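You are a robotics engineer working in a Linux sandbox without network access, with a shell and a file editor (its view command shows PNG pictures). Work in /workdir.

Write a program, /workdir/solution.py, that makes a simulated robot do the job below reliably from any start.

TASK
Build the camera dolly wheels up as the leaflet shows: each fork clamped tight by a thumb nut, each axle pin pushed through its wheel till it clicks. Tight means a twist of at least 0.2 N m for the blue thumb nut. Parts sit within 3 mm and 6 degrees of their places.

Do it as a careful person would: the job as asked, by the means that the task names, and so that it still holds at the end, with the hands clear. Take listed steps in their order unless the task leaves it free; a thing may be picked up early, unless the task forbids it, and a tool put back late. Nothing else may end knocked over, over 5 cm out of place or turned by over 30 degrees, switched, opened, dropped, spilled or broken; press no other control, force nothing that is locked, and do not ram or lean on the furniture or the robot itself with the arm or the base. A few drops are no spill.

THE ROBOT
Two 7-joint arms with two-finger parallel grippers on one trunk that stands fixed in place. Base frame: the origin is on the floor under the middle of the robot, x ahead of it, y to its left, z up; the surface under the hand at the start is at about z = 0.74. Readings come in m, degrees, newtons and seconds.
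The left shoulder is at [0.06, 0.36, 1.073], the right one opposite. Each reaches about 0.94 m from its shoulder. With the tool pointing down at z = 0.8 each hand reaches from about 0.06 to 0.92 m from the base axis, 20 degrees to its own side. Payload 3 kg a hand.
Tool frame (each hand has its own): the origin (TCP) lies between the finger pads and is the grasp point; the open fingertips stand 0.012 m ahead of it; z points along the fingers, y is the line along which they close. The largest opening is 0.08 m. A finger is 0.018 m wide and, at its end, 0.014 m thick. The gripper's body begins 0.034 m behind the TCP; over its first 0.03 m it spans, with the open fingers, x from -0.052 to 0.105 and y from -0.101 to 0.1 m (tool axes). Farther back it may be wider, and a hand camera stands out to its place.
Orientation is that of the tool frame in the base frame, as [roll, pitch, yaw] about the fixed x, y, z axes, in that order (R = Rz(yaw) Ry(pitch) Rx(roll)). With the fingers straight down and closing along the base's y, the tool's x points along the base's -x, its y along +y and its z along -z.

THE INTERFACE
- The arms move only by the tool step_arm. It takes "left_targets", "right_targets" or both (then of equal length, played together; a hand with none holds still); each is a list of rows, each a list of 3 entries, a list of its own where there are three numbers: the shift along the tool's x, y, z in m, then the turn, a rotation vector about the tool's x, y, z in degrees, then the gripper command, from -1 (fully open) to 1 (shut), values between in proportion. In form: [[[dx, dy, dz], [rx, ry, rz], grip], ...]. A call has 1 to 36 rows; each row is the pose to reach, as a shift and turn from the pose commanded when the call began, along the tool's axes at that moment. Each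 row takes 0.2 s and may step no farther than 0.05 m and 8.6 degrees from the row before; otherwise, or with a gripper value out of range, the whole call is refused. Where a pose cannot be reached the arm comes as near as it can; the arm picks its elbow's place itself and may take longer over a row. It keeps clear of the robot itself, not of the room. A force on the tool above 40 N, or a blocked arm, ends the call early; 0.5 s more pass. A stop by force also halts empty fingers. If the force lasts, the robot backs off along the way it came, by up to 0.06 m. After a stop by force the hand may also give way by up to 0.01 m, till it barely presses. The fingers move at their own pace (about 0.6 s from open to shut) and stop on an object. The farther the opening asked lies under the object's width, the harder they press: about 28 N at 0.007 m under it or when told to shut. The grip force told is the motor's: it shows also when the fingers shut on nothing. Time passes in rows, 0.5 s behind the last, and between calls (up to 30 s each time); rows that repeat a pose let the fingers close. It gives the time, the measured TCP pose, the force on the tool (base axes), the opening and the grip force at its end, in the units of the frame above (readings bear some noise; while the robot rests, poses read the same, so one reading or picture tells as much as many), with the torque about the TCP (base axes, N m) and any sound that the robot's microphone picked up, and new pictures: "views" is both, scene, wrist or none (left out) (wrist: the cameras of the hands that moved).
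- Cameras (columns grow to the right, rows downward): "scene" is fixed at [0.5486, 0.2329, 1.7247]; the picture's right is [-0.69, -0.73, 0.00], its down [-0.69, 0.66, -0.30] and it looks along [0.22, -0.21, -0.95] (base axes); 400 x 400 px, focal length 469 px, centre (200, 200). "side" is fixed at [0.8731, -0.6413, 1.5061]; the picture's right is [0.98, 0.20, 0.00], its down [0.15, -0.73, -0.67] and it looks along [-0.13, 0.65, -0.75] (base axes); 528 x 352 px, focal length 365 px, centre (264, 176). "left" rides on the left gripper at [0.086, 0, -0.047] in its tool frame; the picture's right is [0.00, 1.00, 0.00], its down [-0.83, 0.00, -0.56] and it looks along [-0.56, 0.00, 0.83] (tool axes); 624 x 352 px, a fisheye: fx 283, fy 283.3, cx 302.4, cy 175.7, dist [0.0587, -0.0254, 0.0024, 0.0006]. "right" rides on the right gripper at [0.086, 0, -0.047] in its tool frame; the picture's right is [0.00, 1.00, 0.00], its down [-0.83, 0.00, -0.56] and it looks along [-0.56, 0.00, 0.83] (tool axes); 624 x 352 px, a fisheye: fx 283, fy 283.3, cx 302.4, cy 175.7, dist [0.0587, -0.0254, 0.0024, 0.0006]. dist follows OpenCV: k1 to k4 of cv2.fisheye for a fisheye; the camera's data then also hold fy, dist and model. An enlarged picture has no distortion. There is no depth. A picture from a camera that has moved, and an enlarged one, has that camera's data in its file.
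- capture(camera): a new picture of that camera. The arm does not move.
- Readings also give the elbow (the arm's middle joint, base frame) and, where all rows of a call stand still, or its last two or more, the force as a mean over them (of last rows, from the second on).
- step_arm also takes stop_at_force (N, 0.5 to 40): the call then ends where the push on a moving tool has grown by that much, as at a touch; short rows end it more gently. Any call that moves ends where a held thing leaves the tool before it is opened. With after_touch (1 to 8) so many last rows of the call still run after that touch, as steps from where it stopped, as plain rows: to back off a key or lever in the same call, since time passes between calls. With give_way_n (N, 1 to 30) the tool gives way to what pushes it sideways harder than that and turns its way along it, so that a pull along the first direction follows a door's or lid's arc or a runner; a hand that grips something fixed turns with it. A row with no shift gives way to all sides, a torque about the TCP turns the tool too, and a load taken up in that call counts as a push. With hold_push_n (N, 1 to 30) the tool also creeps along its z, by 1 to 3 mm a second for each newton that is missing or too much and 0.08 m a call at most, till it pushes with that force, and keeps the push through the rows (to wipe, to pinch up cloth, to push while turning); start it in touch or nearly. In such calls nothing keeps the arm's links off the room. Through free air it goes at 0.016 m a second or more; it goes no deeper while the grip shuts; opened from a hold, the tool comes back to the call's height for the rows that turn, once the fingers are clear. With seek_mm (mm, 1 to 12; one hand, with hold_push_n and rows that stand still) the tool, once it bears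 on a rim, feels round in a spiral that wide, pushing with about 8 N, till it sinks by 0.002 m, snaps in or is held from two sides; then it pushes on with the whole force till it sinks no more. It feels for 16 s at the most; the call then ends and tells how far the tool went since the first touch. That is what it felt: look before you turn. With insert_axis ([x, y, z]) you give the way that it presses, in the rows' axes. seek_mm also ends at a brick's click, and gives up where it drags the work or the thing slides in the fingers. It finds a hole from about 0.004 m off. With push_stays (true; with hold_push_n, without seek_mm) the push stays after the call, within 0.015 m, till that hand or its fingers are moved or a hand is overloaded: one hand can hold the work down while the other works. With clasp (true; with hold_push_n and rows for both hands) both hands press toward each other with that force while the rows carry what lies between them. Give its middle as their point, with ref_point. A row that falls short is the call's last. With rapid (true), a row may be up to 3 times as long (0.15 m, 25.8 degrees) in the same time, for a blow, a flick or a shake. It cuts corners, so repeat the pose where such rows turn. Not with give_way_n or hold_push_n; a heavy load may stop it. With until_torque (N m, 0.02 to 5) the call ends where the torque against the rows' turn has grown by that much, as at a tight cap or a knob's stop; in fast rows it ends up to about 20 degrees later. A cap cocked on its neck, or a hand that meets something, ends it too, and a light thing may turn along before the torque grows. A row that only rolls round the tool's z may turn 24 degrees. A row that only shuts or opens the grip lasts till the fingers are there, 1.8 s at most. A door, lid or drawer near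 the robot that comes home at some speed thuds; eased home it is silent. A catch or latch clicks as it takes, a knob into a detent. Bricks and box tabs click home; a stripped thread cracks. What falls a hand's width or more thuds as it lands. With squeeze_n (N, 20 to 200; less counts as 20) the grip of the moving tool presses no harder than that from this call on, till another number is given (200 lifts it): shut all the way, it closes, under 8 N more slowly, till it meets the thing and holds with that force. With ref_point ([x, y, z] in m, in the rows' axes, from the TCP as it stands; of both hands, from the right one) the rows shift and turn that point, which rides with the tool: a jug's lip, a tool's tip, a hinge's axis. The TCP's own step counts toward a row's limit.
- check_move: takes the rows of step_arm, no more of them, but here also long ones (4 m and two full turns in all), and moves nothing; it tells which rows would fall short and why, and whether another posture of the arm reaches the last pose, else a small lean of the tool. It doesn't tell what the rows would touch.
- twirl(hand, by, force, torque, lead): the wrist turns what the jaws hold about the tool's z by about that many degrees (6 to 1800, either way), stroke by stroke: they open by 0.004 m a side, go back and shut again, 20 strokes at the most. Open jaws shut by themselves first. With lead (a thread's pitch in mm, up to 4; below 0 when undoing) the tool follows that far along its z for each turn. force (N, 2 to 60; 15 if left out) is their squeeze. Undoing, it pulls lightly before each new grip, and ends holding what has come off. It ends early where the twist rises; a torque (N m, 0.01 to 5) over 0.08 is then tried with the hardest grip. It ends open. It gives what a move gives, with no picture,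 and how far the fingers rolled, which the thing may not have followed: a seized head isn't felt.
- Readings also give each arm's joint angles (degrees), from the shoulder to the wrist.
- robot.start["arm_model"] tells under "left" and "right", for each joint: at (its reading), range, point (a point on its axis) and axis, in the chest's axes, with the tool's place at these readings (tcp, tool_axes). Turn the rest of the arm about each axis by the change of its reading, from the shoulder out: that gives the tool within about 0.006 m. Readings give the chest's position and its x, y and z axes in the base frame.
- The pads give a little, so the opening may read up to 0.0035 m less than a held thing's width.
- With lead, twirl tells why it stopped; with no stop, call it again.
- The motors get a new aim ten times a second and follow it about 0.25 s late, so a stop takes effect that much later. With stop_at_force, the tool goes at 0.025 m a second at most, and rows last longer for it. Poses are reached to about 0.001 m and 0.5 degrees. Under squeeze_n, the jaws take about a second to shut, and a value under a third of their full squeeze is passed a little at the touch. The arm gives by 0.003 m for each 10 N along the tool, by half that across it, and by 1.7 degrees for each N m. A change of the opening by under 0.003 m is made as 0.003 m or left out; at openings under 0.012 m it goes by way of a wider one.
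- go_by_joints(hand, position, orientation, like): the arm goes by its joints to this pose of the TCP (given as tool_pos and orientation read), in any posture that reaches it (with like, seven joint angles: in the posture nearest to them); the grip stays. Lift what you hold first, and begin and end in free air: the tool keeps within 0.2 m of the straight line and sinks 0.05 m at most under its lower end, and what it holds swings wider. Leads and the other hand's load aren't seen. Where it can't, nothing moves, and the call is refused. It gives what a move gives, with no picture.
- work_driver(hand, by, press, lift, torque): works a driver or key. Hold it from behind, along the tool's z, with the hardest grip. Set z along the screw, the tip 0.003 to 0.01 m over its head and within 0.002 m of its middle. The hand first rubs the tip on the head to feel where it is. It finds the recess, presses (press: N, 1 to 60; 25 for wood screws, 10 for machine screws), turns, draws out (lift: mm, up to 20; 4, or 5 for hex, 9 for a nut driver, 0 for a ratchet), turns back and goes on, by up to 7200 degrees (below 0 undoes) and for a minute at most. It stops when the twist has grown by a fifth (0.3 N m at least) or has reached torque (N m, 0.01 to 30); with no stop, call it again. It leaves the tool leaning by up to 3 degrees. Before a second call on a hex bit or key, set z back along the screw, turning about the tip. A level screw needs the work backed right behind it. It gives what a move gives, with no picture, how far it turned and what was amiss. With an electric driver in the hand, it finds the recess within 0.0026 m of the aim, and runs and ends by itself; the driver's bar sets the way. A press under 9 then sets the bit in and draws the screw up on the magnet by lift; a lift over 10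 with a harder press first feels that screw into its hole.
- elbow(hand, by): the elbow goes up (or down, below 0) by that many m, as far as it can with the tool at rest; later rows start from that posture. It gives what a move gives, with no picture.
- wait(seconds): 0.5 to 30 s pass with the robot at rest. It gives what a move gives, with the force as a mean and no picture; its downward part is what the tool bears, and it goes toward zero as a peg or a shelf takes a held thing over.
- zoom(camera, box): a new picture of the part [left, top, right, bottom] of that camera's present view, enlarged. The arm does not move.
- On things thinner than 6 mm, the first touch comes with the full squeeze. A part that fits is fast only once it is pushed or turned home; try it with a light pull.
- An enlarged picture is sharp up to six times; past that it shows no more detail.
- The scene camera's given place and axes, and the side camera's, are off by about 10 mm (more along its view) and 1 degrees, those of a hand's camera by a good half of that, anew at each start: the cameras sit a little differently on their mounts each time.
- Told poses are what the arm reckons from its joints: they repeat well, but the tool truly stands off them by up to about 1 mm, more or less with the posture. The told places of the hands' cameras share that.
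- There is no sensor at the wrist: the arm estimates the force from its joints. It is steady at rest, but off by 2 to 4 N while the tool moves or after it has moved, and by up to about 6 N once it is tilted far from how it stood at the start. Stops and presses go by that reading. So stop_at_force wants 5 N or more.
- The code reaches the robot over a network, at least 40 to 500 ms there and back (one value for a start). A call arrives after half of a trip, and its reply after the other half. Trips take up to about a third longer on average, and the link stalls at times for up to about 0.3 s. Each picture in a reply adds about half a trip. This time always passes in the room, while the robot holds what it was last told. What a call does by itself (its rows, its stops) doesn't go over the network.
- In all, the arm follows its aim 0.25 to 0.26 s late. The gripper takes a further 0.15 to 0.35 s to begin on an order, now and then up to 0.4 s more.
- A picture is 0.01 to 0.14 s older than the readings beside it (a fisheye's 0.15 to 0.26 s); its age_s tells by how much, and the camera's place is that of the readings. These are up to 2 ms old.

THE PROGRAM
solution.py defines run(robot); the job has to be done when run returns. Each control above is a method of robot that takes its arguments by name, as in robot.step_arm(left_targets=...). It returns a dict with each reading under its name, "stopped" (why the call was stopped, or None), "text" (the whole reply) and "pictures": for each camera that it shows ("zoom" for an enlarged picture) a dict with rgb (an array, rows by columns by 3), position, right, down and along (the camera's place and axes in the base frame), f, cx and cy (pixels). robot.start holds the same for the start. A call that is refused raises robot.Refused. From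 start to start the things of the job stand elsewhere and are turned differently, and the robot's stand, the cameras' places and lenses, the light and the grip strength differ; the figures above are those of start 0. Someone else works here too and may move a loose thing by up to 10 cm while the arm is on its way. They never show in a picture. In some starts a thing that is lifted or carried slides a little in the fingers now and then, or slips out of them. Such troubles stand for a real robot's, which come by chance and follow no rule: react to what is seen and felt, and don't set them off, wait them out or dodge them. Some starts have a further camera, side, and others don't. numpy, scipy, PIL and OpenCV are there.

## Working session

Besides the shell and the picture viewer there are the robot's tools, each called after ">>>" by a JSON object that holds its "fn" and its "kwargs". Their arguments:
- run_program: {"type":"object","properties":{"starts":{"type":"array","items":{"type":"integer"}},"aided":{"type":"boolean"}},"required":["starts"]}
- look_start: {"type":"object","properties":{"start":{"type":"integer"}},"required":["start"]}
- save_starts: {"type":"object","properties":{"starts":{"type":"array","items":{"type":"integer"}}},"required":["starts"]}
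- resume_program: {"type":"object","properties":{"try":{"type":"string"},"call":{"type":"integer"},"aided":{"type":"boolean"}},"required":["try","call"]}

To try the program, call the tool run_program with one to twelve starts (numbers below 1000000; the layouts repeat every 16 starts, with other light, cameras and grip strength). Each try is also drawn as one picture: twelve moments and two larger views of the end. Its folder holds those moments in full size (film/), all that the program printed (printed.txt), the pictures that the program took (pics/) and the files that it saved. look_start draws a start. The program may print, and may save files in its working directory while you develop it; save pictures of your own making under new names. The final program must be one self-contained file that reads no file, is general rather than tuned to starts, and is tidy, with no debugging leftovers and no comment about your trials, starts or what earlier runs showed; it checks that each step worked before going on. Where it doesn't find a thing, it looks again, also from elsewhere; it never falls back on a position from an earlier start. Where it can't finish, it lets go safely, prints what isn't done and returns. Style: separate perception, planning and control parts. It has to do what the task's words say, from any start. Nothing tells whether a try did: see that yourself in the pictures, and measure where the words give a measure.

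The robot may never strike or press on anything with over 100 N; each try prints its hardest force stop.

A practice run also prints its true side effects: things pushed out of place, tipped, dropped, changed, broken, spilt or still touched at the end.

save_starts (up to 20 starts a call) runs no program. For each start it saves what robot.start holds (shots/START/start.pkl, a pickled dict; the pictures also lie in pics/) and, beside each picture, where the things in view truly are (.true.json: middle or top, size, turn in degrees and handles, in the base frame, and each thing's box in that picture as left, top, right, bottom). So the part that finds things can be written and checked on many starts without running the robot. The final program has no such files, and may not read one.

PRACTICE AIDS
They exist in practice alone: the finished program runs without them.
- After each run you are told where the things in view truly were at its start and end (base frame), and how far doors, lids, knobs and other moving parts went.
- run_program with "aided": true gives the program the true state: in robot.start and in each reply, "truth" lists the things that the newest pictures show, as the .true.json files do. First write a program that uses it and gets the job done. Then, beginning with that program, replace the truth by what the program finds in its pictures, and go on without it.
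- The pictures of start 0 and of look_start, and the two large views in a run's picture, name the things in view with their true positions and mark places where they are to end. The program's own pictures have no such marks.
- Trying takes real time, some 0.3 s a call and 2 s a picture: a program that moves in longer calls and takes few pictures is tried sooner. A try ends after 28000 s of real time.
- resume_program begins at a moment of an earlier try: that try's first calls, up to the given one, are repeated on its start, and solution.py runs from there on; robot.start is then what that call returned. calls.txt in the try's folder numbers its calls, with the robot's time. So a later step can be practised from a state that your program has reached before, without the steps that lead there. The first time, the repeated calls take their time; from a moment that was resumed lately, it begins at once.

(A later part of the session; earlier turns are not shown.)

View /workdir/runs/041_start77/film.png

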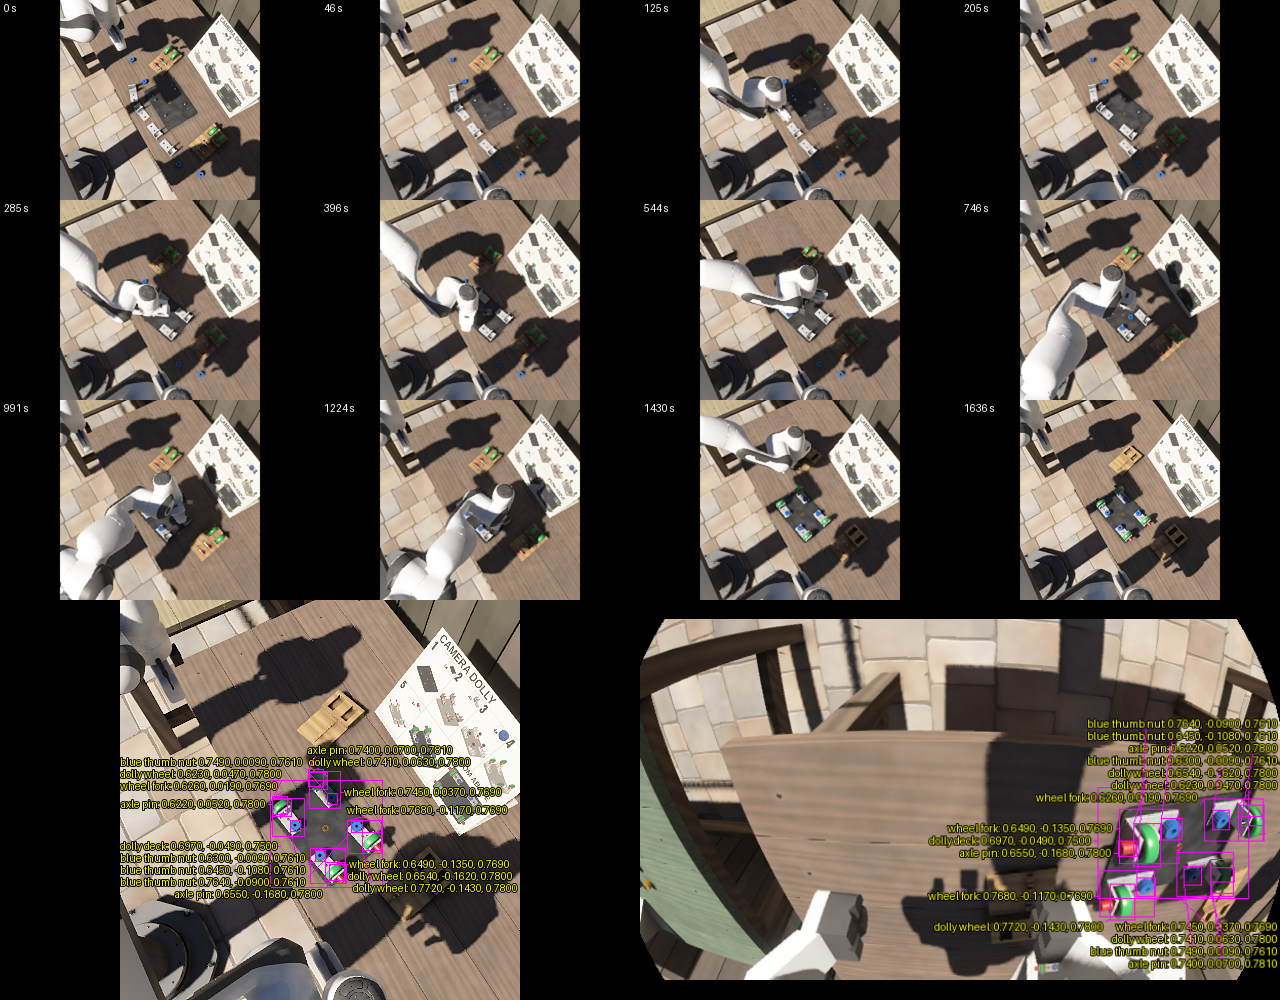

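```bash
cd /workdir && cat src/00_head.py src/10_shapes.py
```

```text
"""Builds the camera dolly wheels up: forks, thumb nuts, wheels, axle pins, in the leaflet's order.

Lengths are in mm and angles in degrees; a pose is a 4 x 4 matrix in the robot's base frame.
The parts of this file: geometry, part shapes, perception, planning, control and the job itself.
"""
import copy
import itertools
import re
from collections import deque, namedtuple
from contextlib import contextmanager, suppress
from functools import partial

import cv2
import numpy as np
from scipy.optimize import least_squares
from scipy.spatial.transform import Rotation

# ----------------------------------------------------------------------------------------------
# Geometry
# ----------------------------------------------------------------------------------------------

X, Y, Z = np.eye(3)


def pose(place=(0, 0, 0), yaw=0.0, rotation=None):
    result = np.eye(4)
    c, s = np.cos(np.radians(yaw)), np.sin(np.radians(yaw))
    result[:3, :3] = [[c, -s, 0], [s, c, 0], [0, 0, 1]] if rotation is None else rotation
    result[:3, 3] = place
    return result


def turn(vector):
    """The pose that turns by a rotation vector."""
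    return pose(rotation=cv2.Rodrigues(np.radians(np.asarray(vector, float)))[0])


def inverse(frame):
    return pose(-frame[:3, :3].T @ frame[:3, 3], rotation=frame[:3, :3].T)


def apply(frame, points):
    return np.asarray(points, float) @ frame[:3, :3].T + frame[:3, 3]


def shifted(frame, shift):
    """The pose moved along the base's axes."""
    return pose(shift) @ frame


def nudged(frame, step):
    """The pose moved by three shifts and three turns along its own axes."""
    return frame @ pose(step[:3]) @ turn(step[3:])


def difference(start, end):
    """The step that nudges one pose into the other."""
    between = inverse(start) @ end
    return np.r_[between[:3, 3], Rotation.from_matrix(between[:3, :3]).as_rotvec(degrees=True)]


def within(first, second, distance, angle):
    step = difference(first, second)
    return np.linalg.norm(step[:3]) < distance and np.linalg.norm(step[3:]) < angle


def bearing(vector):
    return np.degrees(np.arctan2(vector[1], vector[0]))


def yaw_of(frame):
    return bearing(frame[:3, 0])


def wrapped(angle):
    return (angle + 180.0) % 360.0 - 180.0


def unit(vectors):
    return vectors / (np.linalg.norm(vectors, axis=-1, keepdims=True) + 1e-12)


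def best_of(scored, default=None):
    """The entry whose first item is the highest."""
    return max(scored, key=lambda entry: entry[0], default=default)


def cheapest(costed):
    """The entry whose first item is the lowest, if there is any."""
    return min(costed, key=lambda entry: entry[0], default=None)


def tool_pose(place, heading, lean=0.0):
    """Fingers down, the hand's camera looking along the heading; lean tips the fingers that way."""
    return pose(place, heading) @ turn((0, -lean, 0)) @ pose(rotation=np.diag([-1.0, 1.0, -1.0]))


def heading_of(tool):
    return bearing(tool[:3, 1]) - 90.0


def lean_of(tool):
    """The angle between the fingers and straight down."""
    return np.degrees(np.arccos(np.clip(-tool[2, 2], -1, 1)))


# ----------------------------------------------------------------------------------------------
# Part shapes
# ----------------------------------------------------------------------------------------------

TABLE_Z = 740.0
DECK_HALF = (124.9, 89.7)
DECK_TOP = 8.0
STUD_AT = (50.0, 60.0)
STUD_RADIUS = 4.0
STUD_HEIGHT = 13.0
THREAD_PITCH = 1.25
DOWEL_X = 27.0
WALLS = (40.0, 45.0, 65.0, 70.0)
SLOT_X = 55.0
FORK_TOP = 40.5
AXLE_Z = 32.0
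NUT_SEAT_Z = 5.1
WHEEL_RADIUS = 25.1
PIN_HEAD = 18.0
PIN_SHAFT = 36.0


class Shape:
    """A rigid part as a camera sees it: edges, the sides of turned bodies and the solids that hide them.

    A row of edges holds a point, its tangent, the normals of the two faces and whether the edge is sharp.
    A row of sides holds a point of the axis, the axis, the radius there and the slope of the profile.
    """

    def __init__(self, spacing):
        self.spacing = spacing
        self.edges = np.zeros((0, 13))
        self.sides = np.zeros((0, 9))
        self.boxes = []
        self.rods = []
        self._sketches = {}

    @property
    def points(self):
        return self.edges[:, :3]

    def _add(self, points, tangents, face_a, face_b, sharp):
        columns = np.broadcast_arrays(points, tangents, face_a, face_b)
        flags = np.full((len(points), 1), float(sharp))
        self.edges = np.vstack([self.edges, np.hstack([*columns, flags])])

    def _shares(self, length):
        count = max(1, int(round(length / self.spacing)))
        return (np.arange(count)[:, None] + 0.5) / count

    def edge(self, start, end, face_a, face_b):
        """A straight edge between two faces, given by their normals."""
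        start, span = np.array(start, float), np.subtract(end, start)
        points = start + span * self._shares(np.linalg.norm(span))
        self._add(points, unit(span), face_a, face_b, True)

    def turned(self, origin, axis, profile, count, sharp=(), sides=True):
        """A body of revolution with a profile of (height, radius), its inside on the axis's side.

        The rings listed as sharp are edges wherever they show; the others only on the skyline.
        """
        origin, profile = np.array(origin, float), np.array(profile, float)
        first = unit(np.cross(axis, Y))
        angles = 2 * np.pi * (np.arange(count)[:, None] + 0.5) / count
        radial = np.cos(angles) * first + np.sin(angles) * np.cross(axis, first)
        slopes = unit(np.diff(profile, axis=0))
        faces = [along * radial - outward * axis for along, outward in slopes]
        for k in range(1, len(profile) - 1):
            points = origin + profile[k, 0] * axis + profile[k, 1] * radial
            self._add(points, np.cross(axis, radial), faces[k - 1], faces[k], k in sharp)
        for low, high, slope in zip(profile[:-1], profile[1:], slopes):
            if sides and high[0] - low[0] > 1.5:
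                for height, radius in low + (high - low) * self._shares(1.5 * np.linalg.norm(high - low)):
                    self.sides = np.vstack([self.sides, np.r_[origin + height * axis, axis, radius, slope]])

    def ring(self, centre, axis, radius, count):
        """A circle on a flat face."""
        self.turned(centre, axis, [(0, radius + 1), (0, radius), (0, 0)], count, sharp=(1,))

    def around(self, point, radius):
        """What lies of this shape within a radius of a point."""
        piece = copy.copy(self)
        piece.edges, piece.sides = (rows[np.linalg.norm(rows[:, :3] - point, axis=1) < radius]
                                    for rows in (self.edges, self.sides))
        piece._sketches = {}
        return piece

    def outline(self, eye):
        """Points and tangents of the edges that show from a place in the part's own frame."""
        sight = unit(eye - self.points)
        facing = np.stack([(sight * self.edges[:, k:k + 3]).sum(1) for k in (6, 9)])
        shows = (facing.max(0) > 0.05) & ((self.edges[:, 12] > 0) | (facing.min(0) < 0.05))
        points, tangents = [self.points[shows]], [self.edges[shows, 3:6]]
        centre, axis = self.sides[:, :3], self.sides[:, 3:6]
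        radius, along, outward = self.sides[:, 6:].T
        height = ((eye - centre) * axis).sum(1)
        across = eye - centre - height[:, None] * axis
        cosine = (radius + height * outward / along) / (np.linalg.norm(across, axis=1) + 1e-9)
        grazed = np.abs(cosine) < 0.95
        sine = np.sqrt(1 - np.clip(cosine, -1, 1) ** 2)
        for sign in (-1, 1):
            radial = cosine[:, None] * unit(across) + sign * sine[:, None] * np.cross(axis, unit(across))
            points.append((centre + radius[:, None] * radial)[grazed])
            tangents.append((along[:, None] * axis + outward[:, None] * radial)[grazed])
        points, tangents = np.vstack(points), np.vstack(tangents)
        free = ~self.hides(points, eye, -0.6)
        return points[free], tangents[free]

    def sketch(self, eye):
        """A thinned outline from about that place, kept for the next time."""
        pitch = 2.0 ** np.round(np.log2(np.linalg.norm(eye) / 7))
        key = tuple(np.round(eye / pitch) * pitch)
        if key not in self._sketches:
            points, tangents = self.outline(np.array(key))
            stride = 1 + len(points) // 120
            self._sketches[key] = points[::stride].copy(), tangents[::stride].copy()
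        return self._sketches[key]

    def hides(self, points, eye, margin):
        """Which points lie behind the part's solids, these grown by the margin."""
        hidden = np.zeros(len(points), bool)
        rays = eye - points + 1e-9
        for low, high in self.boxes:
            enter, leave = (np.subtract(low, margin) - points) / rays, (np.add(high, margin) - points) / rays
            near, far = np.minimum(enter, leave).max(1), np.maximum(enter, leave).min(1)
            hidden |= (far > np.maximum(near, 0)) & (near < 1)
        for origin, axis, low, high, radius in self.rods:
            height, rise = (points - origin) @ axis, rays @ axis + 1e-9
            enter, leave = (low - margin - height) / rise, (high + margin - height) / rise
            near, far = np.maximum(np.minimum(enter, leave), 0), np.minimum(np.maximum(enter, leave), 1)
            offset, drift = points - origin - np.outer(height, axis), rays - np.outer(rise, axis)
            closest = np.clip(-(offset * drift).sum(1) / (drift * drift).sum(1), near, far)
            hidden |= (far > near) & (np.linalg.norm(offset + closest[:, None] * drift, axis=1) < radius + margin)
        return hidden


def deck_shape():
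    """Origin under the middle, x along the long side."""
    shape, (long, short) = Shape(6.0), DECK_HALF
    for sign, (z, face) in itertools.product((-1, 1), ((DECK_TOP - 0.7, Z), (0.3, -Z))):
        shape.edge((13 - long, sign * short, z), (long - 13, sign * short, z), face, sign * Y)
        shape.edge((sign * long, 13 - short, z), (sign * long, short - 13, z), face, sign * X)
    for radius in (8.4, 4.35):
        shape.ring((0, 0, DECK_TOP + 0.3), Z, radius, 20)
    shape.spacing = 2.5
    stud = [(0, 0), (0, STUD_RADIUS), (STUD_HEIGHT - 1, STUD_RADIUS), (STUD_HEIGHT, STUD_RADIUS - 1), (STUD_HEIGHT, 0)]
    dowel = [(0, 0), (0, 3), (2.7, 3), (4, 1.85), (4, 0)]
    for end, side in itertools.product((-1, 1), repeat=2):
        foot = np.array([end * STUD_AT[0], side * STUD_AT[1], DECK_TOP])
        shape.turned(foot, Z, stud, 14, sharp=(3,))
        shape.rods.append((foot, Z, 0, STUD_HEIGHT - 0.5, STUD_RADIUS))
        shape.turned(foot + end * DOWEL_X * X, Z, dowel, 10, sharp=(2, 3), sides=False)
    return shape


def fork_shape():
    """Origin under the stud's hole, x toward the walls."""
    shape, tail, plate_half, wall_half = Shape(3.0), -14.0, 19.0, 18.0
    for z, hole_z, end, face in ((4.0, 3.4, WALLS[0], Z), (0.25, 0.25, WALLS[-1], -Z)):
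        shape.edge((tail, -plate_half, z), (tail, plate_half, z), face, -X)
        for sign in (-1, 1):
            shape.edge((tail, sign * plate_half, z), (end, sign * plate_half, z), face, sign * Y)
        shape.ring((0, 0, hole_z), face, 4.15, 14)
        shape.ring((DOWEL_X, 0, hole_z), face, 3.2, 12)
    shape.edge((WALLS[-1], -plate_half, 0.25), (WALLS[-1], plate_half, 0.25), -Z, X)
    shape.boxes.append(((tail, -plate_half, 0), (WALLS[-1], plate_half, 3.4)))
    for x, face in zip(WALLS, (-X, X, -X, X)):
        shape.edge((x, -wall_half, FORK_TOP), (x, wall_half, FORK_TOP), Z, face)
        shape.ring((x, 0, AXLE_Z), face, 4.5, 12)
        for sign in (-1, 1):
            shape.edge((x, sign * wall_half, 15), (x, sign * wall_half, FORK_TOP), sign * Y, face)
    for inner, outer in (WALLS[:2], WALLS[2:]):
        shape.boxes.append(((inner, -wall_half, 0), (outer, wall_half, FORK_TOP)))
        for sign in (-1, 1):
            shape.edge((inner, sign * wall_half, FORK_TOP), (outer, sign * wall_half, FORK_TOP), Z, sign * Y)
    shape.boxes.append(((WALLS[1], -wall_half, 0), (WALLS[2], wall_half, 8)))
    return shape


def hole_shape():
    """The rim of the axle's hole in a fork's outer wall, in the fork's frame."""
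    shape = Shape(1.0)
    shape.ring((WALLS[-1], 0, AXLE_Z), X, 4.5, 90)
    return shape


def nut_shape():
    """Origin under the middle of its boss, z up."""
    shape = Shape(3.0)
    shape.turned((0, 0, 0), Z, [(0, 0), (0, 8.4), (5, 8.4)], 24, sharp=(1,))
    shape.turned((0, 0, 0), Z, [(5, 0), (5, 12.7), (16, 12.7), (16, 0)], 32, sharp=(1, 2))
    for z, face in ((0, -Z), (16, Z)):
        shape.ring((0, 0, z), face, 4.2, 24)
    shape.rods += [(np.zeros(3), Z, 5, 16, 12.7), (np.zeros(3), Z, 0, 5, 8.4)]
    return shape


def wheel_shape():
    """Origin in the middle, x along the axle."""
    shape, flank = Shape(3.0), [(7.0, 24.55), (9.0, 22.4), (9.0, 0.0)]
    shape.turned((0, 0, 0), X, [(-x, radius) for x, radius in flank[::-1]] + [(0, WHEEL_RADIUS)] + flank, 48)
    for sign, (x, radius, count) in itertools.product((-1, 1), ((8.5, 16.0, 24), (9.0, 9.5, 16), (9.0, 5.0, 12))):
        shape.ring((sign * x, 0, 0), sign * X, radius, count)
    shape.rods.append((np.zeros(3), X, -8.3, 8.3, 23.3))
    return shape


def pin_shape():
    """Origin where the shaft leaves the head, x toward the head."""
    shape = Shape(2.5)
    head = [(0, 0), (0, 6.8), (1.1, 7.9), (PIN_HEAD - 1.1, 7.9), (PIN_HEAD, 6.8), (PIN_HEAD, 0)]
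    shape.turned((0, 0, 0), X, head, 24, sharp=(1, 3))
    shape.turned((0, 0, 0), X, [(-PIN_SHAFT, 0), (-PIN_SHAFT, 1), (5.5 - PIN_SHAFT, 3), (0, 3)], 8)
    shape.rods.append((np.zeros(3), X, 0, PIN_HEAD, 7.9))
    return shape


def gripper_shape(opening):
    """The fingers and the gripper's body, in the tool frame."""
    shape = Shape(1.0)
    sections = ((0, 14.5, -6, 12), (3, 21, -14, -6), (5, 27, -34, -14))
    for sign, (near, far, top, bottom) in itertools.product((-1, 1), sections):
        low, high = sorted(sign * (opening / 2 + y) for y in (near, far))
        shape.boxes.append(((-9, low, top), (9, high, bottom)))
    shape.boxes.append(((-22, -100, -90), (22, 100, -34)))
    return shape


def joined(parts):
    """One shape made of several, each at a pose that is turned by a half turn at most."""
    whole = Shape(1.0)
    for shape, frame in parts:
        edges, sides, spin = shape.edges.copy(), shape.sides.copy(), frame[:3, :3].T
        for rows, vectors in ((edges, 4), (sides, 2)):
            rows[:, :3 * vectors] = rows[:, :3 * vectors] @ np.kron(np.eye(vectors), spin)
            rows[:, :3] += frame[:3, 3]
        whole.edges, whole.sides = np.vstack([whole.edges, edges]), np.vstack([whole.sides, sides])
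        whole.boxes += [np.sort(apply(frame, box), axis=0) for box in shape.boxes]
        whole.rods += [(apply(frame, origin), axis @ spin, *sizes) for origin, axis, *sizes in shape.rods]
    return whole


SHAPES = {"deck": deck_shape(), "fork": fork_shape(), "nut": nut_shape(), "wheel": wheel_shape(), "pin": pin_shape(),
          "hole": hole_shape()}
MIDDLES = {"deck": (0, 0, 8), "fork": (28, 0, 15), "nut": (0, 0, 10), "wheel": (0, 0, 0), "pin": (-9, 0, 0)}
RADII = {"deck": 150.0, "fork": 48.0, "nut": 15.0, "wheel": 27.0, "pin": 28.0}

# The point by which a thing is sought, and points that lie within what is coloured of it.
FOCI = {**MIDDLES, "pin": (PIN_HEAD / 2, 0, 0)}
COLOUR_SPOTS = {"nut": [(9 * c, 9 * s, z) for c, s in ((1, 0), (0, 1), (-1, 0), (0, -1)) for z in (7, 10, 13)],
                "wheel": [(x, 22 * np.sin(a), 22 * np.cos(a)) for x in (-5, 5) for a in np.arange(10) * np.pi / 5],
                "pin": [(x, 6 * np.sin(a), 6 * np.cos(a)) for x in (4, 9, 14) for a in np.arange(8) * np.pi / 4]}


def middle(kind, frame):
    return apply(frame, MIDDLES[kind])


def lowest(kind, frame):
    return apply(frame, SHAPES[kind].points)[:, 2].min()
```

```bash
cd /workdir && cat src/20_vision.py src/25_find.py
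```

```text
# ----------------------------------------------------------------------------------------------
# Perception: laying a shape on the edges of a picture
# ----------------------------------------------------------------------------------------------

# How far each of a pose's six axes may stray in a fit.
RESTING = (30.0, 30.0, 0.3, 0.1, 0.1, 30.0)
LEVEL = (30.0, 30.0, 10.0, 1.0, 1.0, 30.0)
FREE = (20.0, 20.0, 20.0, 15.0, 15.0, 15.0)

DIRECTIONS = 8


def lens_project(lens, local):
    """Pixels of points given in a camera's own frame."""
    if "dist" not in lens:
        return local[..., :2] / np.maximum(local[..., 2:], 1.0) * lens["f"] + (lens["cx"], lens["cy"])
    off_axis = np.linalg.norm(local[..., :2], axis=-1, keepdims=True) + 1e-9
    angle = np.arctan2(off_axis, local[..., 2:])
    bent = angle * (1 + sum(k * angle ** (2 * n + 2) for n, k in enumerate(lens["dist"])))
    return local[..., :2] / off_axis * bent * (lens["f"], lens["fy"]) + (lens["cx"], lens["cy"])


class View:
    """A hand camera's picture, with the tool's pose, the camera's mount and what may hide a part."""

    def __init__(self, picture, tool, mount, opening):
        self.lens, self.rgb, self.tool = picture, picture["rgb"], tool
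        self.remount(mount)
        self.blockers = [(gripper_shape(opening), tool)]
        smooth = cv2.GaussianBlur(self.rgb.astype(np.float32), (0, 0), 0.8)
        red, green, blue = cv2.split(np.log(smooth + 14.0))
        tone = cv2.merge([(red + green + blue) / 3, 0.9 * (red - green), 0.9 * (blue - green)])
        self.slopes = [cv2.Sobel(tone, cv2.CV_32F, *order, scale=1 / 8) for order in ((1, 0), (0, 1))]
        self.grain = 0.002 + float(np.median(np.sqrt((self.slopes[0] ** 2 + self.slopes[1] ** 2).sum(2))))
        red, green, blue = cv2.split(np.log(smooth + 6.0))
        self.colours = {"nut": (blue - red > 0.4) & (blue - green > 0.15) & (green - red > 0.06),
                        "wheel": (green - red > 0.25) & (green - blue > 0.12),
                        "pin": (red - green > 0.55) & (red - green > 2.2 * (green - blue))}
        self._maps = {}

    def remount(self, mount):
        self.camera = self.tool @ mount
        self._to_camera = inverse(self.camera)

    def behind(self, things):
        """The same view, knowing that these things hide what lies behind them."""
        view = copy.copy(self)
        view.blockers = self.blockers + [(SHAPES[kind], frame) for kind, frame in things]
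        return view

    def without(self, things):
        """The same view with the edges and the colour of these things wiped, so that they pass for no other."""
        view = self.behind(things)
        kept = np.ones(self.rgb.shape[:2], np.uint8)
        view.colours = {kind: mask.astype(np.uint8) for kind, mask in self.colours.items()}
        for kind, frame in things:
            pixels = np.rint(self.outline(SHAPES[kind], frame, blocked=False)[1]).astype(np.int32)
            for pixel in pixels.tolist():
                cv2.circle(kept, pixel, int(1.5 + 1.8 * self.scale(frame[:3, 3])), 0, -1)
            if kind in view.colours:
                cv2.fillConvexPoly(view.colours[kind], cv2.convexHull(pixels), 0)
        view.colours = {kind: mask * kept for kind, mask in view.colours.items()}
        view.slopes, view._maps = [slope * kept[..., None] for slope in self.slopes], {}
        return view

    def project(self, points):
        return lens_project(self.lens, apply(self._to_camera, points))

    def swept(self, points, axes, shifts):
        """The rows and columns at which points show after each of these small shifts along two axes."""
        pixels = self.project(points)
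        rates = np.stack([self.project(points + axis) - pixels for axis in axes], axis=-1)
        columns, rows = np.rint(pixels[..., None] + rates @ shifts.T).astype(int).transpose(1, 0, 2)
        return rows.clip(0, self.rgb.shape[0] - 1), columns.clip(0, self.rgb.shape[1] - 1)

    def inside(self, pixels, border=3):
        return ((pixels >= border) & (pixels < np.array(self.rgb.shape[1::-1]) - border)).all(-1)

    def scale(self, point):
        """Pixels per mm near a point."""
        return self.lens["f"] / np.linalg.norm(point - self.camera[:3, 3])

    def on_plane(self, pixels, height):
        """Where the rays of pixels meet a level plane."""
        flat = (np.asarray(pixels, float) - (self.lens["cx"], self.lens["cy"])) / self.lens["f"]
        rays, eye = np.c_[flat, np.ones(len(flat))] @ self.camera[:3, :3].T, self.camera[:3, 3]
        return eye + rays * (height - eye[2]) / np.minimum(rays[:, 2:], -0.05)

    def unblocked(self, points):
        free = np.ones(len(points), bool)
        for shape, frame in self.blockers:
            back = inverse(frame)
            free &= ~shape.hides(apply(back, points), apply(back, self.camera[:3, 3]), 0.4)
        return free

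    def outline(self, shape, frame, rough=False, blocked=True):
        """The shape's edge points that show, in its own frame, with their pixels and normals."""
        eye = apply(inverse(frame), self.camera[:3, 3])
        points, tangents = shape.sketch(eye) if rough else shape.outline(eye)
        world = apply(frame, points)
        pixels = self.project(world)
        run = self.project(apply(frame, points + tangents)) - pixels
        keep = np.linalg.norm(run, axis=1) > 0.25 * self.scale(frame[:3, 3])
        if blocked:
            keep &= self.inside(pixels) & self.unblocked(world)
        return points[keep], pixels[keep], unit(run[keep])[:, ::-1] * (1, -1)

    def edge_maps(self, slack):
        """For each direction, how clearly an edge lies across it within so many pixels."""
        if slack not in self._maps:
            angles = np.pi * np.arange(DIRECTIONS) / DIRECTIONS
            xx, xy, yy = ((a * b).sum(2) for a, b in itertools.combinations_with_replacement(self.slopes, 2))
            across = [np.sqrt(np.abs(c * c * xx + 2 * c * s * xy + s * s * yy)).astype(np.float32)
                      for c, s in zip(np.cos(angles), np.sin(angles))]
            disc = cv2.getStructuringElement(cv2.MORPH_ELLIPSE, (2 * slack + 1,) * 2)
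            maps = []
            for k in range(DIRECTIONS):
                clear = np.maximum(across[k] - 1.3 * across[k - DIRECTIONS // 2], 0) ** 2
                maps.append(cv2.blur(cv2.dilate(clear / (clear + (3 * self.grain) ** 2), disc), (3, 3)))
            maps = np.array(maps) - 0.5 * np.mean(maps, axis=0)
            maps[:, [0, -1], :] = maps[:, :, [0, -1]] = 0.1
            self._maps[slack] = maps
        return self._maps[slack]

    def nearest_edges(self, pixels, normals, span):
        """For each pixel the offset along its normal to the likeliest edge, and that edge's clearness."""
        steps = np.arange(-np.ceil(span) - 1, np.ceil(span) + 1.1, 0.5)
        spots = (pixels[:, None] + steps[:, None] * normals[:, None]).astype(np.float32)
        sx, sy = (cv2.remap(slope, spots, None, cv2.INTER_CUBIC, borderMode=cv2.BORDER_REPLICATE)
                  for slope in self.slopes)
        nx, ny = normals[:, 0, None, None], normals[:, 1, None, None]
        across, along = np.linalg.norm(sx * nx + sy * ny, axis=2), np.linalg.norm(sx * ny - sy * nx, axis=2)
        before, centre, after = across[:, :-2], across[:, 1:-1], across[:, 2:]
        clear = np.maximum(centre - along[:, 1:-1], 0) * ((centre >= before) & (centre > after))
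        merit = np.sqrt(clear) * np.exp(-0.5 * (steps[1:-1] / (0.7 * span)) ** 2)
        best = np.arange(len(pixels)), merit.argmax(1)
        fraction = (before - after)[best] / (2 * (before - 2 * centre + after)[best] - 1e-9)
        clearness = clear[best] ** 2 / (clear[best] ** 2 + (2.5 * self.grain) ** 2)
        return steps[1:-1][best[1]] + 0.5 * np.clip(fraction, -1, 1), clearness


def best_shift(view, shape, frame, axes, half, step, blocked=True, kind=None):
    """The score and the pose of the shape's best shift along two axes, on a grid; a kind's colour counts too."""
    points, pixels, normals = view.outline(shape, frame, rough=True, blocked=blocked)
    if view.inside(pixels).sum() < 12:
        return -1.0, frame
    maps = view.edge_maps(max(1, int(round(0.5 * step * view.scale(frame[:3, 3])))))
    line = np.arange(-(half // step), half // step + 1) * step
    shifts = np.stack(np.meshgrid(line, line), axis=-1).reshape(-1, 2)
    bins = np.rint(np.arctan2(normals[:, 1], normals[:, 0]) / np.pi * DIRECTIONS).astype(int) % DIRECTIONS
    rows, columns = view.swept(apply(frame, points), axes, shifts)
    scores = maps[bins[:, None], rows, columns].mean(0)
    if kind in COLOUR_SPOTS:
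        scores += 0.4 * view.colours[kind][view.swept(apply(frame, COLOUR_SPOTS[kind]), axes, shifts)].mean(0)
    return scores.max(), shifted(frame, shifts[scores.argmax()] @ np.array(axes))


def leaders(scored, count, same=partial(within, distance=5.0, angle=11.0)):
    """The best few of the scored poses that differ from one another."""
    best = []
    for score, frame in sorted(scored, key=lambda entry: -entry[0]):
        if not any(same(frame, other) for _, other in best):
            best.append((score, frame))
            if len(best) == count:
                break
    return best


def edge_equations(view, shape, frame, span):
    """Weighted rows and right sides that tie a step of the pose to the edges seen."""
    points, pixels, normals = view.outline(shape, frame)
    if len(points) < 8:
        return np.zeros((0, 6)), np.zeros(0)
    scale = view.scale(frame[:3, 3])
    span = max(span * scale, 1.5)
    offsets, clearness = view.nearest_edges(pixels, normals, span)
    pull = np.stack([((view.project(apply(frame, points + 0.1 * axis)) - pixels) * normals).sum(1) / 0.1
                     for axis in (X, Y, Z)], axis=1)
    weights = np.sqrt(clearness / (1 + (offsets / (0.4 * span)) ** 2) ** 2) / max(0.6 * scale, 1.5)
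    return np.hstack([pull, np.radians(np.cross(points, pull))]) * weights[:, None], offsets * weights


def support(view, shape, frame):
    """The share of the shape's outline that edges in the picture bear out."""
    _, pixels, normals = view.outline(shape, frame)
    if len(pixels) < 20:
        return 0.0
    slack = max(0.45 * view.scale(frame[:3, 3]), 0.9)
    offsets, clearness = view.nearest_edges(pixels, normals, 1.5 * slack)
    return float(np.mean(clearness * np.exp(-0.5 * (offsets / slack) ** 4)))


def fit(view, shape, start, spread, spans=(2.5, 2.0, 1.5, 1.0, 0.8, 0.6, 0.6)):
    """The support and the pose that lays the outline on edges, sought within ever smaller spans."""
    frame, spread = start, np.array(spread, float)
    for span in spans:
        rows, sides = edge_equations(view, shape, frame, span)
        rows, sides = np.vstack([rows, np.diag(1 / spread)]), np.r_[sides, difference(frame, start) / spread]
        frame = nudged(frame, np.linalg.lstsq(rows, sides, rcond=None)[0])
    return support(view, shape, frame), frame


# ----------------------------------------------------------------------------------------------
# Perception: finding parts in a view
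# ----------------------------------------------------------------------------------------------

WORK_AREA = ((545.0, -520.0), (965.0, 460.0))
TILE = 44.0

# How well an outline must be borne out for a glimpse, a sighting, a plain one and one beyond doubt.
GLIMPSED = 0.33
SEEN = 0.42
PLAIN = 0.65
CERTAIN = 0.75

# Heights over the table and turns of things as they are laid out; rolls and pitches of fallen ones.
REST_Z = {"deck": 0.0, "fork": 0.0, "nut": 0.0, "wheel": 31.0, "pin": 15.5}
YAWS = {"deck": range(0, 180, 4), "fork": range(0, 360, 10), "nut": [0], "wheel": range(0, 180, 10),
        "pin": range(0, 360, 12)}
TILTS = {"fork": [*itertools.product((-20, 0, 20), (-15, 0, 15)), (45, 0), (-45, 0), (0, 35), (0, -35),
                  (90, 0), (-90, 0), (0, 90), (180, 0), (180, -34)],
         "nut": [(0, pitch) for pitch in (0, 25, 55, 90, 120, 155, 180)],
         "wheel": [(0, pitch) for pitch in (0, 20, 45, 70, 90)],
         "pin": [(0, pitch) for pitch in (-50, -25, -5, 15, 45, 90)]}

GLARE = 200
FORK_TAIL = SHAPES["fork"].around((0, 0, 0), 38.0)

# How far a held part may stray from where it was gripped: by its weight alone, and in any way that the pads allow.
SAGGING = {"fork": (0.7, 2, 10, 15, 0.7, 0.7), "nut": (0.12, 0.7, 10, 0.7, 5, 0.01),
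           "wheel": (0.7, 0.15, 10, 0.01, 0.7, 0.7), "pin": (0.12, 0.7, 10, 0.01, 15, 0.7)}
SLIDING = {"fork": (0.7, 10, 10, 15, 0.7, 0.7), "nut": (10, 0.7, 10, 0.7, 15, 0.01),
           "wheel": (0.7, 10, 10, 0.01, 0.7, 0.7), "pin": (10, 0.7, 10, 0.01, 15, 0.7)}

NOMINAL_MOUNT = pose((86.0, 0.0, -47.5), rotation=np.column_stack(
    [Y, unit(np.array([-0.8275, 0, -0.5615])), unit(np.array([-0.5615, 0, 0.8275]))]))
MOUNT_SPREAD = np.array([6.0, 6.0, 6.0, 0.7, 0.7, 0.7])


def overlap(kind, first, second):
    """Whether two poses are too near for two parts of a kind."""
    return np.linalg.norm(apply(first, FOCI[kind]) - apply(second, FOCI[kind])) < 0.5 * RADII[kind] + 12


def agree(kind, first, second):
    """Whether two sightings bear each other out; with no colour to vouch for them, the poses must match."""
    return overlap(kind, first, second) if kind in COLOUR_SPOTS else within(first, second, 10.0, 15.0)


def in_work_area(places):
    return np.all((places[..., :2] >= WORK_AREA[0]) & (places[..., :2] <= WORK_AREA[1]), axis=-1)


def at_rest(kind, frame):
    """The pose of a thing that lies there as it is laid out."""
    return pose((*frame[:2, 3], TABLE_Z + REST_Z[kind]), yaw_of(frame))


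def is_at_rest(kind, frame):
    return np.abs(difference(frame, at_rest(kind, frame))).max() < 0.6


def shows_colour(view, kind, frame):
    """Whether a part shows its kind's colour there, if it has one."""
    if kind not in COLOUR_SPOTS:
        return True
    pixels = view.project(apply(frame, COLOUR_SPOTS[kind]))
    columns, rows = pixels[view.inside(pixels)].astype(int).T
    glaring = view.rgb[rows, columns].min(-1) >= GLARE
    return view.colours[kind][rows, columns].sum() > 0.2 * (len(pixels) - glaring.sum())


def shown_share(view, kind, frame):
    """How much of a part's outline lies in the picture, hidden by nothing."""
    whole, shown = (len(view.outline(SHAPES[kind], frame, True, blocked)[0]) for blocked in (False, True))
    return shown / max(whole, 1)


def tiles(view, kind):
    """Places of the work area, a tile apart, that the view shows and where a part of this kind may lie."""
    if kind in COLOUR_SPOTS:
        pixels = np.argwhere(view.colours[kind][::2, ::2])[:, ::-1] * 2
        spots = np.vstack([view.on_plane(pixels, TABLE_Z + height) for height in (10, 35)])
        cells, counts = np.unique(np.round(spots[in_work_area(spots), :2] / TILE), axis=0, return_counts=True)
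        return cells[counts >= 8] * TILE
    places = np.array(list(itertools.product(*(np.arange(low, high, TILE) for low, high in zip(*WORK_AREA)))))
    pixels = view.project(np.c_[places, np.full(len(places), TABLE_Z)])
    return places[view.inside(pixels, border=110 if kind == "deck" else 25)]


def rest_lies(kind):
    """The poses of a thing as it is laid out, its focus over the origin."""
    centred = pose(np.multiply(FOCI[kind], (-1, -1, 0)))
    return [pose((TABLE_Z + REST_Z[kind]) * Z, yaw) @ centred for yaw in YAWS[kind]]


def fallen_lies(kind):
    """The poses of a part that has fallen on the table or on something low, its focus over the origin."""
    tilts = [turn(pitch * Y) @ turn(roll * X) @ pose(np.negative(FOCI[kind])) for roll, pitch in TILTS[kind]]
    heights = (6,) if kind == "fork" else (3, 22)
    return [pose((TABLE_Z + height - lowest(kind, tilt)) * Z, yaw) @ tilt
            for tilt in tilts for height in heights for yaw in range(0, 360, 12)]


def matches(view, kind, places, lies, spread, count):
    """Scored poses of parts of a kind that lie near these places in one of these ways, best first."""
    shape, found = SHAPES[kind], []
    scored = [best_shift(view, shape, shifted(lie, (*place, 0)), (X, Y), 0.56 * TILE, 3.5, blocked=False, kind=kind)
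              for place in places for lie in lies]
    for _, start in leaders(scored, 3 * count):
        score, frame = fit(view, shape, start, spread, (4, 3, 3, 2.5, 2, 1.5, 1, 1))
        if kind in COLOUR_SPOTS and score < PLAIN:
            start = best_shift(view, shape, frame, (X, Y), 6.0, 1.2)[1]
            score, frame = best_of([(score, frame), fit(view, shape, start, spread, (1.5, 1.2, 1, 0.8))])
        if kind == "fork":
            score = min(score, 1.4 * support(view, FORK_TAIL, frame))
        if (in_work_area(middle(kind, frame)) and -12 < lowest(kind, frame) - TABLE_Z < 60
                and shows_colour(view, kind, frame) and shown_share(view, kind, frame) > 0.6):
            found.append((score, frame))
    return leaders(found, count, partial(overlap, kind))


def detect(view, kind, spread=RESTING, count=5):
    """Scored poses of the things of a kind that lie as they are laid out, best first."""
    return matches(view, kind, tiles(view, kind), rest_lies(kind), spread, count)


def detect_stray(view, kind, known, spot):
    """Scored poses of a part that is none of the known things, however it lies near a spot."""
    known = [(other, *fit(view, SHAPES[other], frame, LEVEL)) for other, frame in known
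             if view.inside(view.project(middle(other, frame)), border=-80)]
    view = view.without([(other, frame) for other, score, frame in known if score >= GLIMPSED])
    found, places = detect(view, kind, count=2), tiles(view, kind)
    if kind == "fork":
        if found and found[0][0] >= CERTAIN:
            return found
        places = places[np.linalg.norm(places - spot[:2], axis=1) < 105]
    fallen = matches(view, kind, places, fallen_lies(kind), FREE, 8)
    return found + [(score - 0.04, frame) for score, frame in fallen]


def relocate(view, shape, frame, pivot, spread=RESTING, slack=14.0):
    """The support and the pose of a thing near where it is expected, maybe turned a little about a pivot."""
    best = fit(view, shape, frame, spread)
    if best[0] < PLAIN:
        starts = [pose(pivot, yaw) @ pose(-pivot) @ frame for yaw in range(-15, 16, 3)]
        scored = [best_shift(view, shape, start, (X, Y), slack, 1.5) for start in starts]
        best = best_of([best] + [fit(view, shape, start, spread) for _, start in leaders(scored, 3)])
    return best


def loose_pose(view, kind, frame):
    """The support and the pose of a loose part near where it is expected.

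    A pin on the table looks much like one that is raised in its rack, so both heights are tried.
    """
    shape, point = SHAPES[kind], middle(kind, frame)
    score, seen = relocate(view, shape, frame, point) if is_at_rest(kind, frame) else (0, frame)
    others = [relocate(view, shape, frame, point, FREE)] if score < PLAIN else []
    if kind == "pin" and score:
        sight = middle(kind, seen) - view.camera[:3, 3]
        others.append(fit(view, shape, shifted(seen, sight * (TABLE_Z - lowest(kind, seen)) / sight[2]), RESTING))
    return best_of((other for other in others if other[0] > score + 0.1), (score, seen))


def held_pose(view, kind, frame):
    """The support and the pose of a part in the fingers, where it may have slid and swung."""
    shape, across = SHAPES[kind], view.tool[:3, 1]
    sagged = best_of(fit(view, shape, shifted(frame, aside * across), SAGGING[kind]) for aside in (0, -0.9, 0.9))
    starts = [sagged[1]]
    if sagged[0] < CERTAIN:
        swings = [0] if kind == "wheel" else range(-30, 31, 5)
        swung = [view.tool @ turn(swing * Y) @ inverse(view.tool) @ frame for swing in swings]
        scored = [best_shift(view, shape, start, view.tool[:3, [0, 2]].T, 14.0, 1.5) for start in swung]
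        starts += [start for _, start in leaders(scored, 4)]
    slid = best_of(fit(view, shape, start, SLIDING[kind]) for start in starts)
    return slid if slid[0] > sagged[0] + 0.12 else sagged


def along_its_way(view, kind, seat, axis, length):
    """The support of a part that lies somewhere along an axis from a seat, and its step from that seat.

    A pin that is far out may hang down by its tip.
    """
    spread, spans = np.r_[0.7 + 5 * np.abs(axis), np.ones(3)], (1.5, 1.2, 0.8, 0.6, 0.6)
    ways = np.arange(0, length + 1, 2.0)
    score, frame = best_of(fit(view, SHAPES[kind], seat @ pose(way * axis), spread, spans) for way in ways)
    if kind == "pin" and score < PLAIN:
        hanging = [seat @ turn(droop * Y) @ pose(way * axis) for droop in range(3, 28, 3) for way in ways[-6:]]
        score, frame = best_of([(score, frame)] + [fit(view, SHAPES[kind], start, (5, 2, 2, 1, 3, 4), spans)
                                                   for start in hanging])
    return score * (score >= CERTAIN or shows_colour(view, kind, frame)), difference(seat, frame)


def solve_mount(sightings):
    """The camera's mount, the pose of a fork on the table that it saw from several sides, and the misfit."""
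    marks = [(view, *view.outline(SHAPES["fork"], frame, rough=True)[:2], view.scale(frame[:3, 3]))
             for view, frame in sightings]
    first = sightings[0][1]

    def poses(step):
        return nudged(NOMINAL_MOUNT, step[:6]), pose((*step[6:8], TABLE_Z), step[8])

    def misfits(step):
        mount, fork = poses(step)
        errors = [(lens_project(view.lens, apply(inverse(view.tool @ mount) @ fork, points)) - pixels).ravel() / scale
                  for view, points, pixels, scale in marks]
        return np.concatenate([0.6 * step[:6] / MOUNT_SPREAD] + errors)

    result = least_squares(misfits, np.r_[np.zeros(6), first[:2, 3], yaw_of(first)])
    return *poses(result.x), np.sqrt(np.mean(result.fun ** 2))


def reconciled(sightings):
    """The sightings of a fork, each one fitted anew from the pose on which all of them agree, if that does better."""
    shape = SHAPES["fork"]
    for _ in range(3):
        mount, fork, _ = solve_mount(sightings)
        refits = [fit(view, shape, view.camera @ inverse(view.tool @ mount) @ fork, FREE) for view, _ in sightings]
        sightings = [(view, refit if score > support(view, shape, seen) - 0.02 else seen)
                     for (view, seen), (score, refit) in zip(sightings, refits)]
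    return sightings
```

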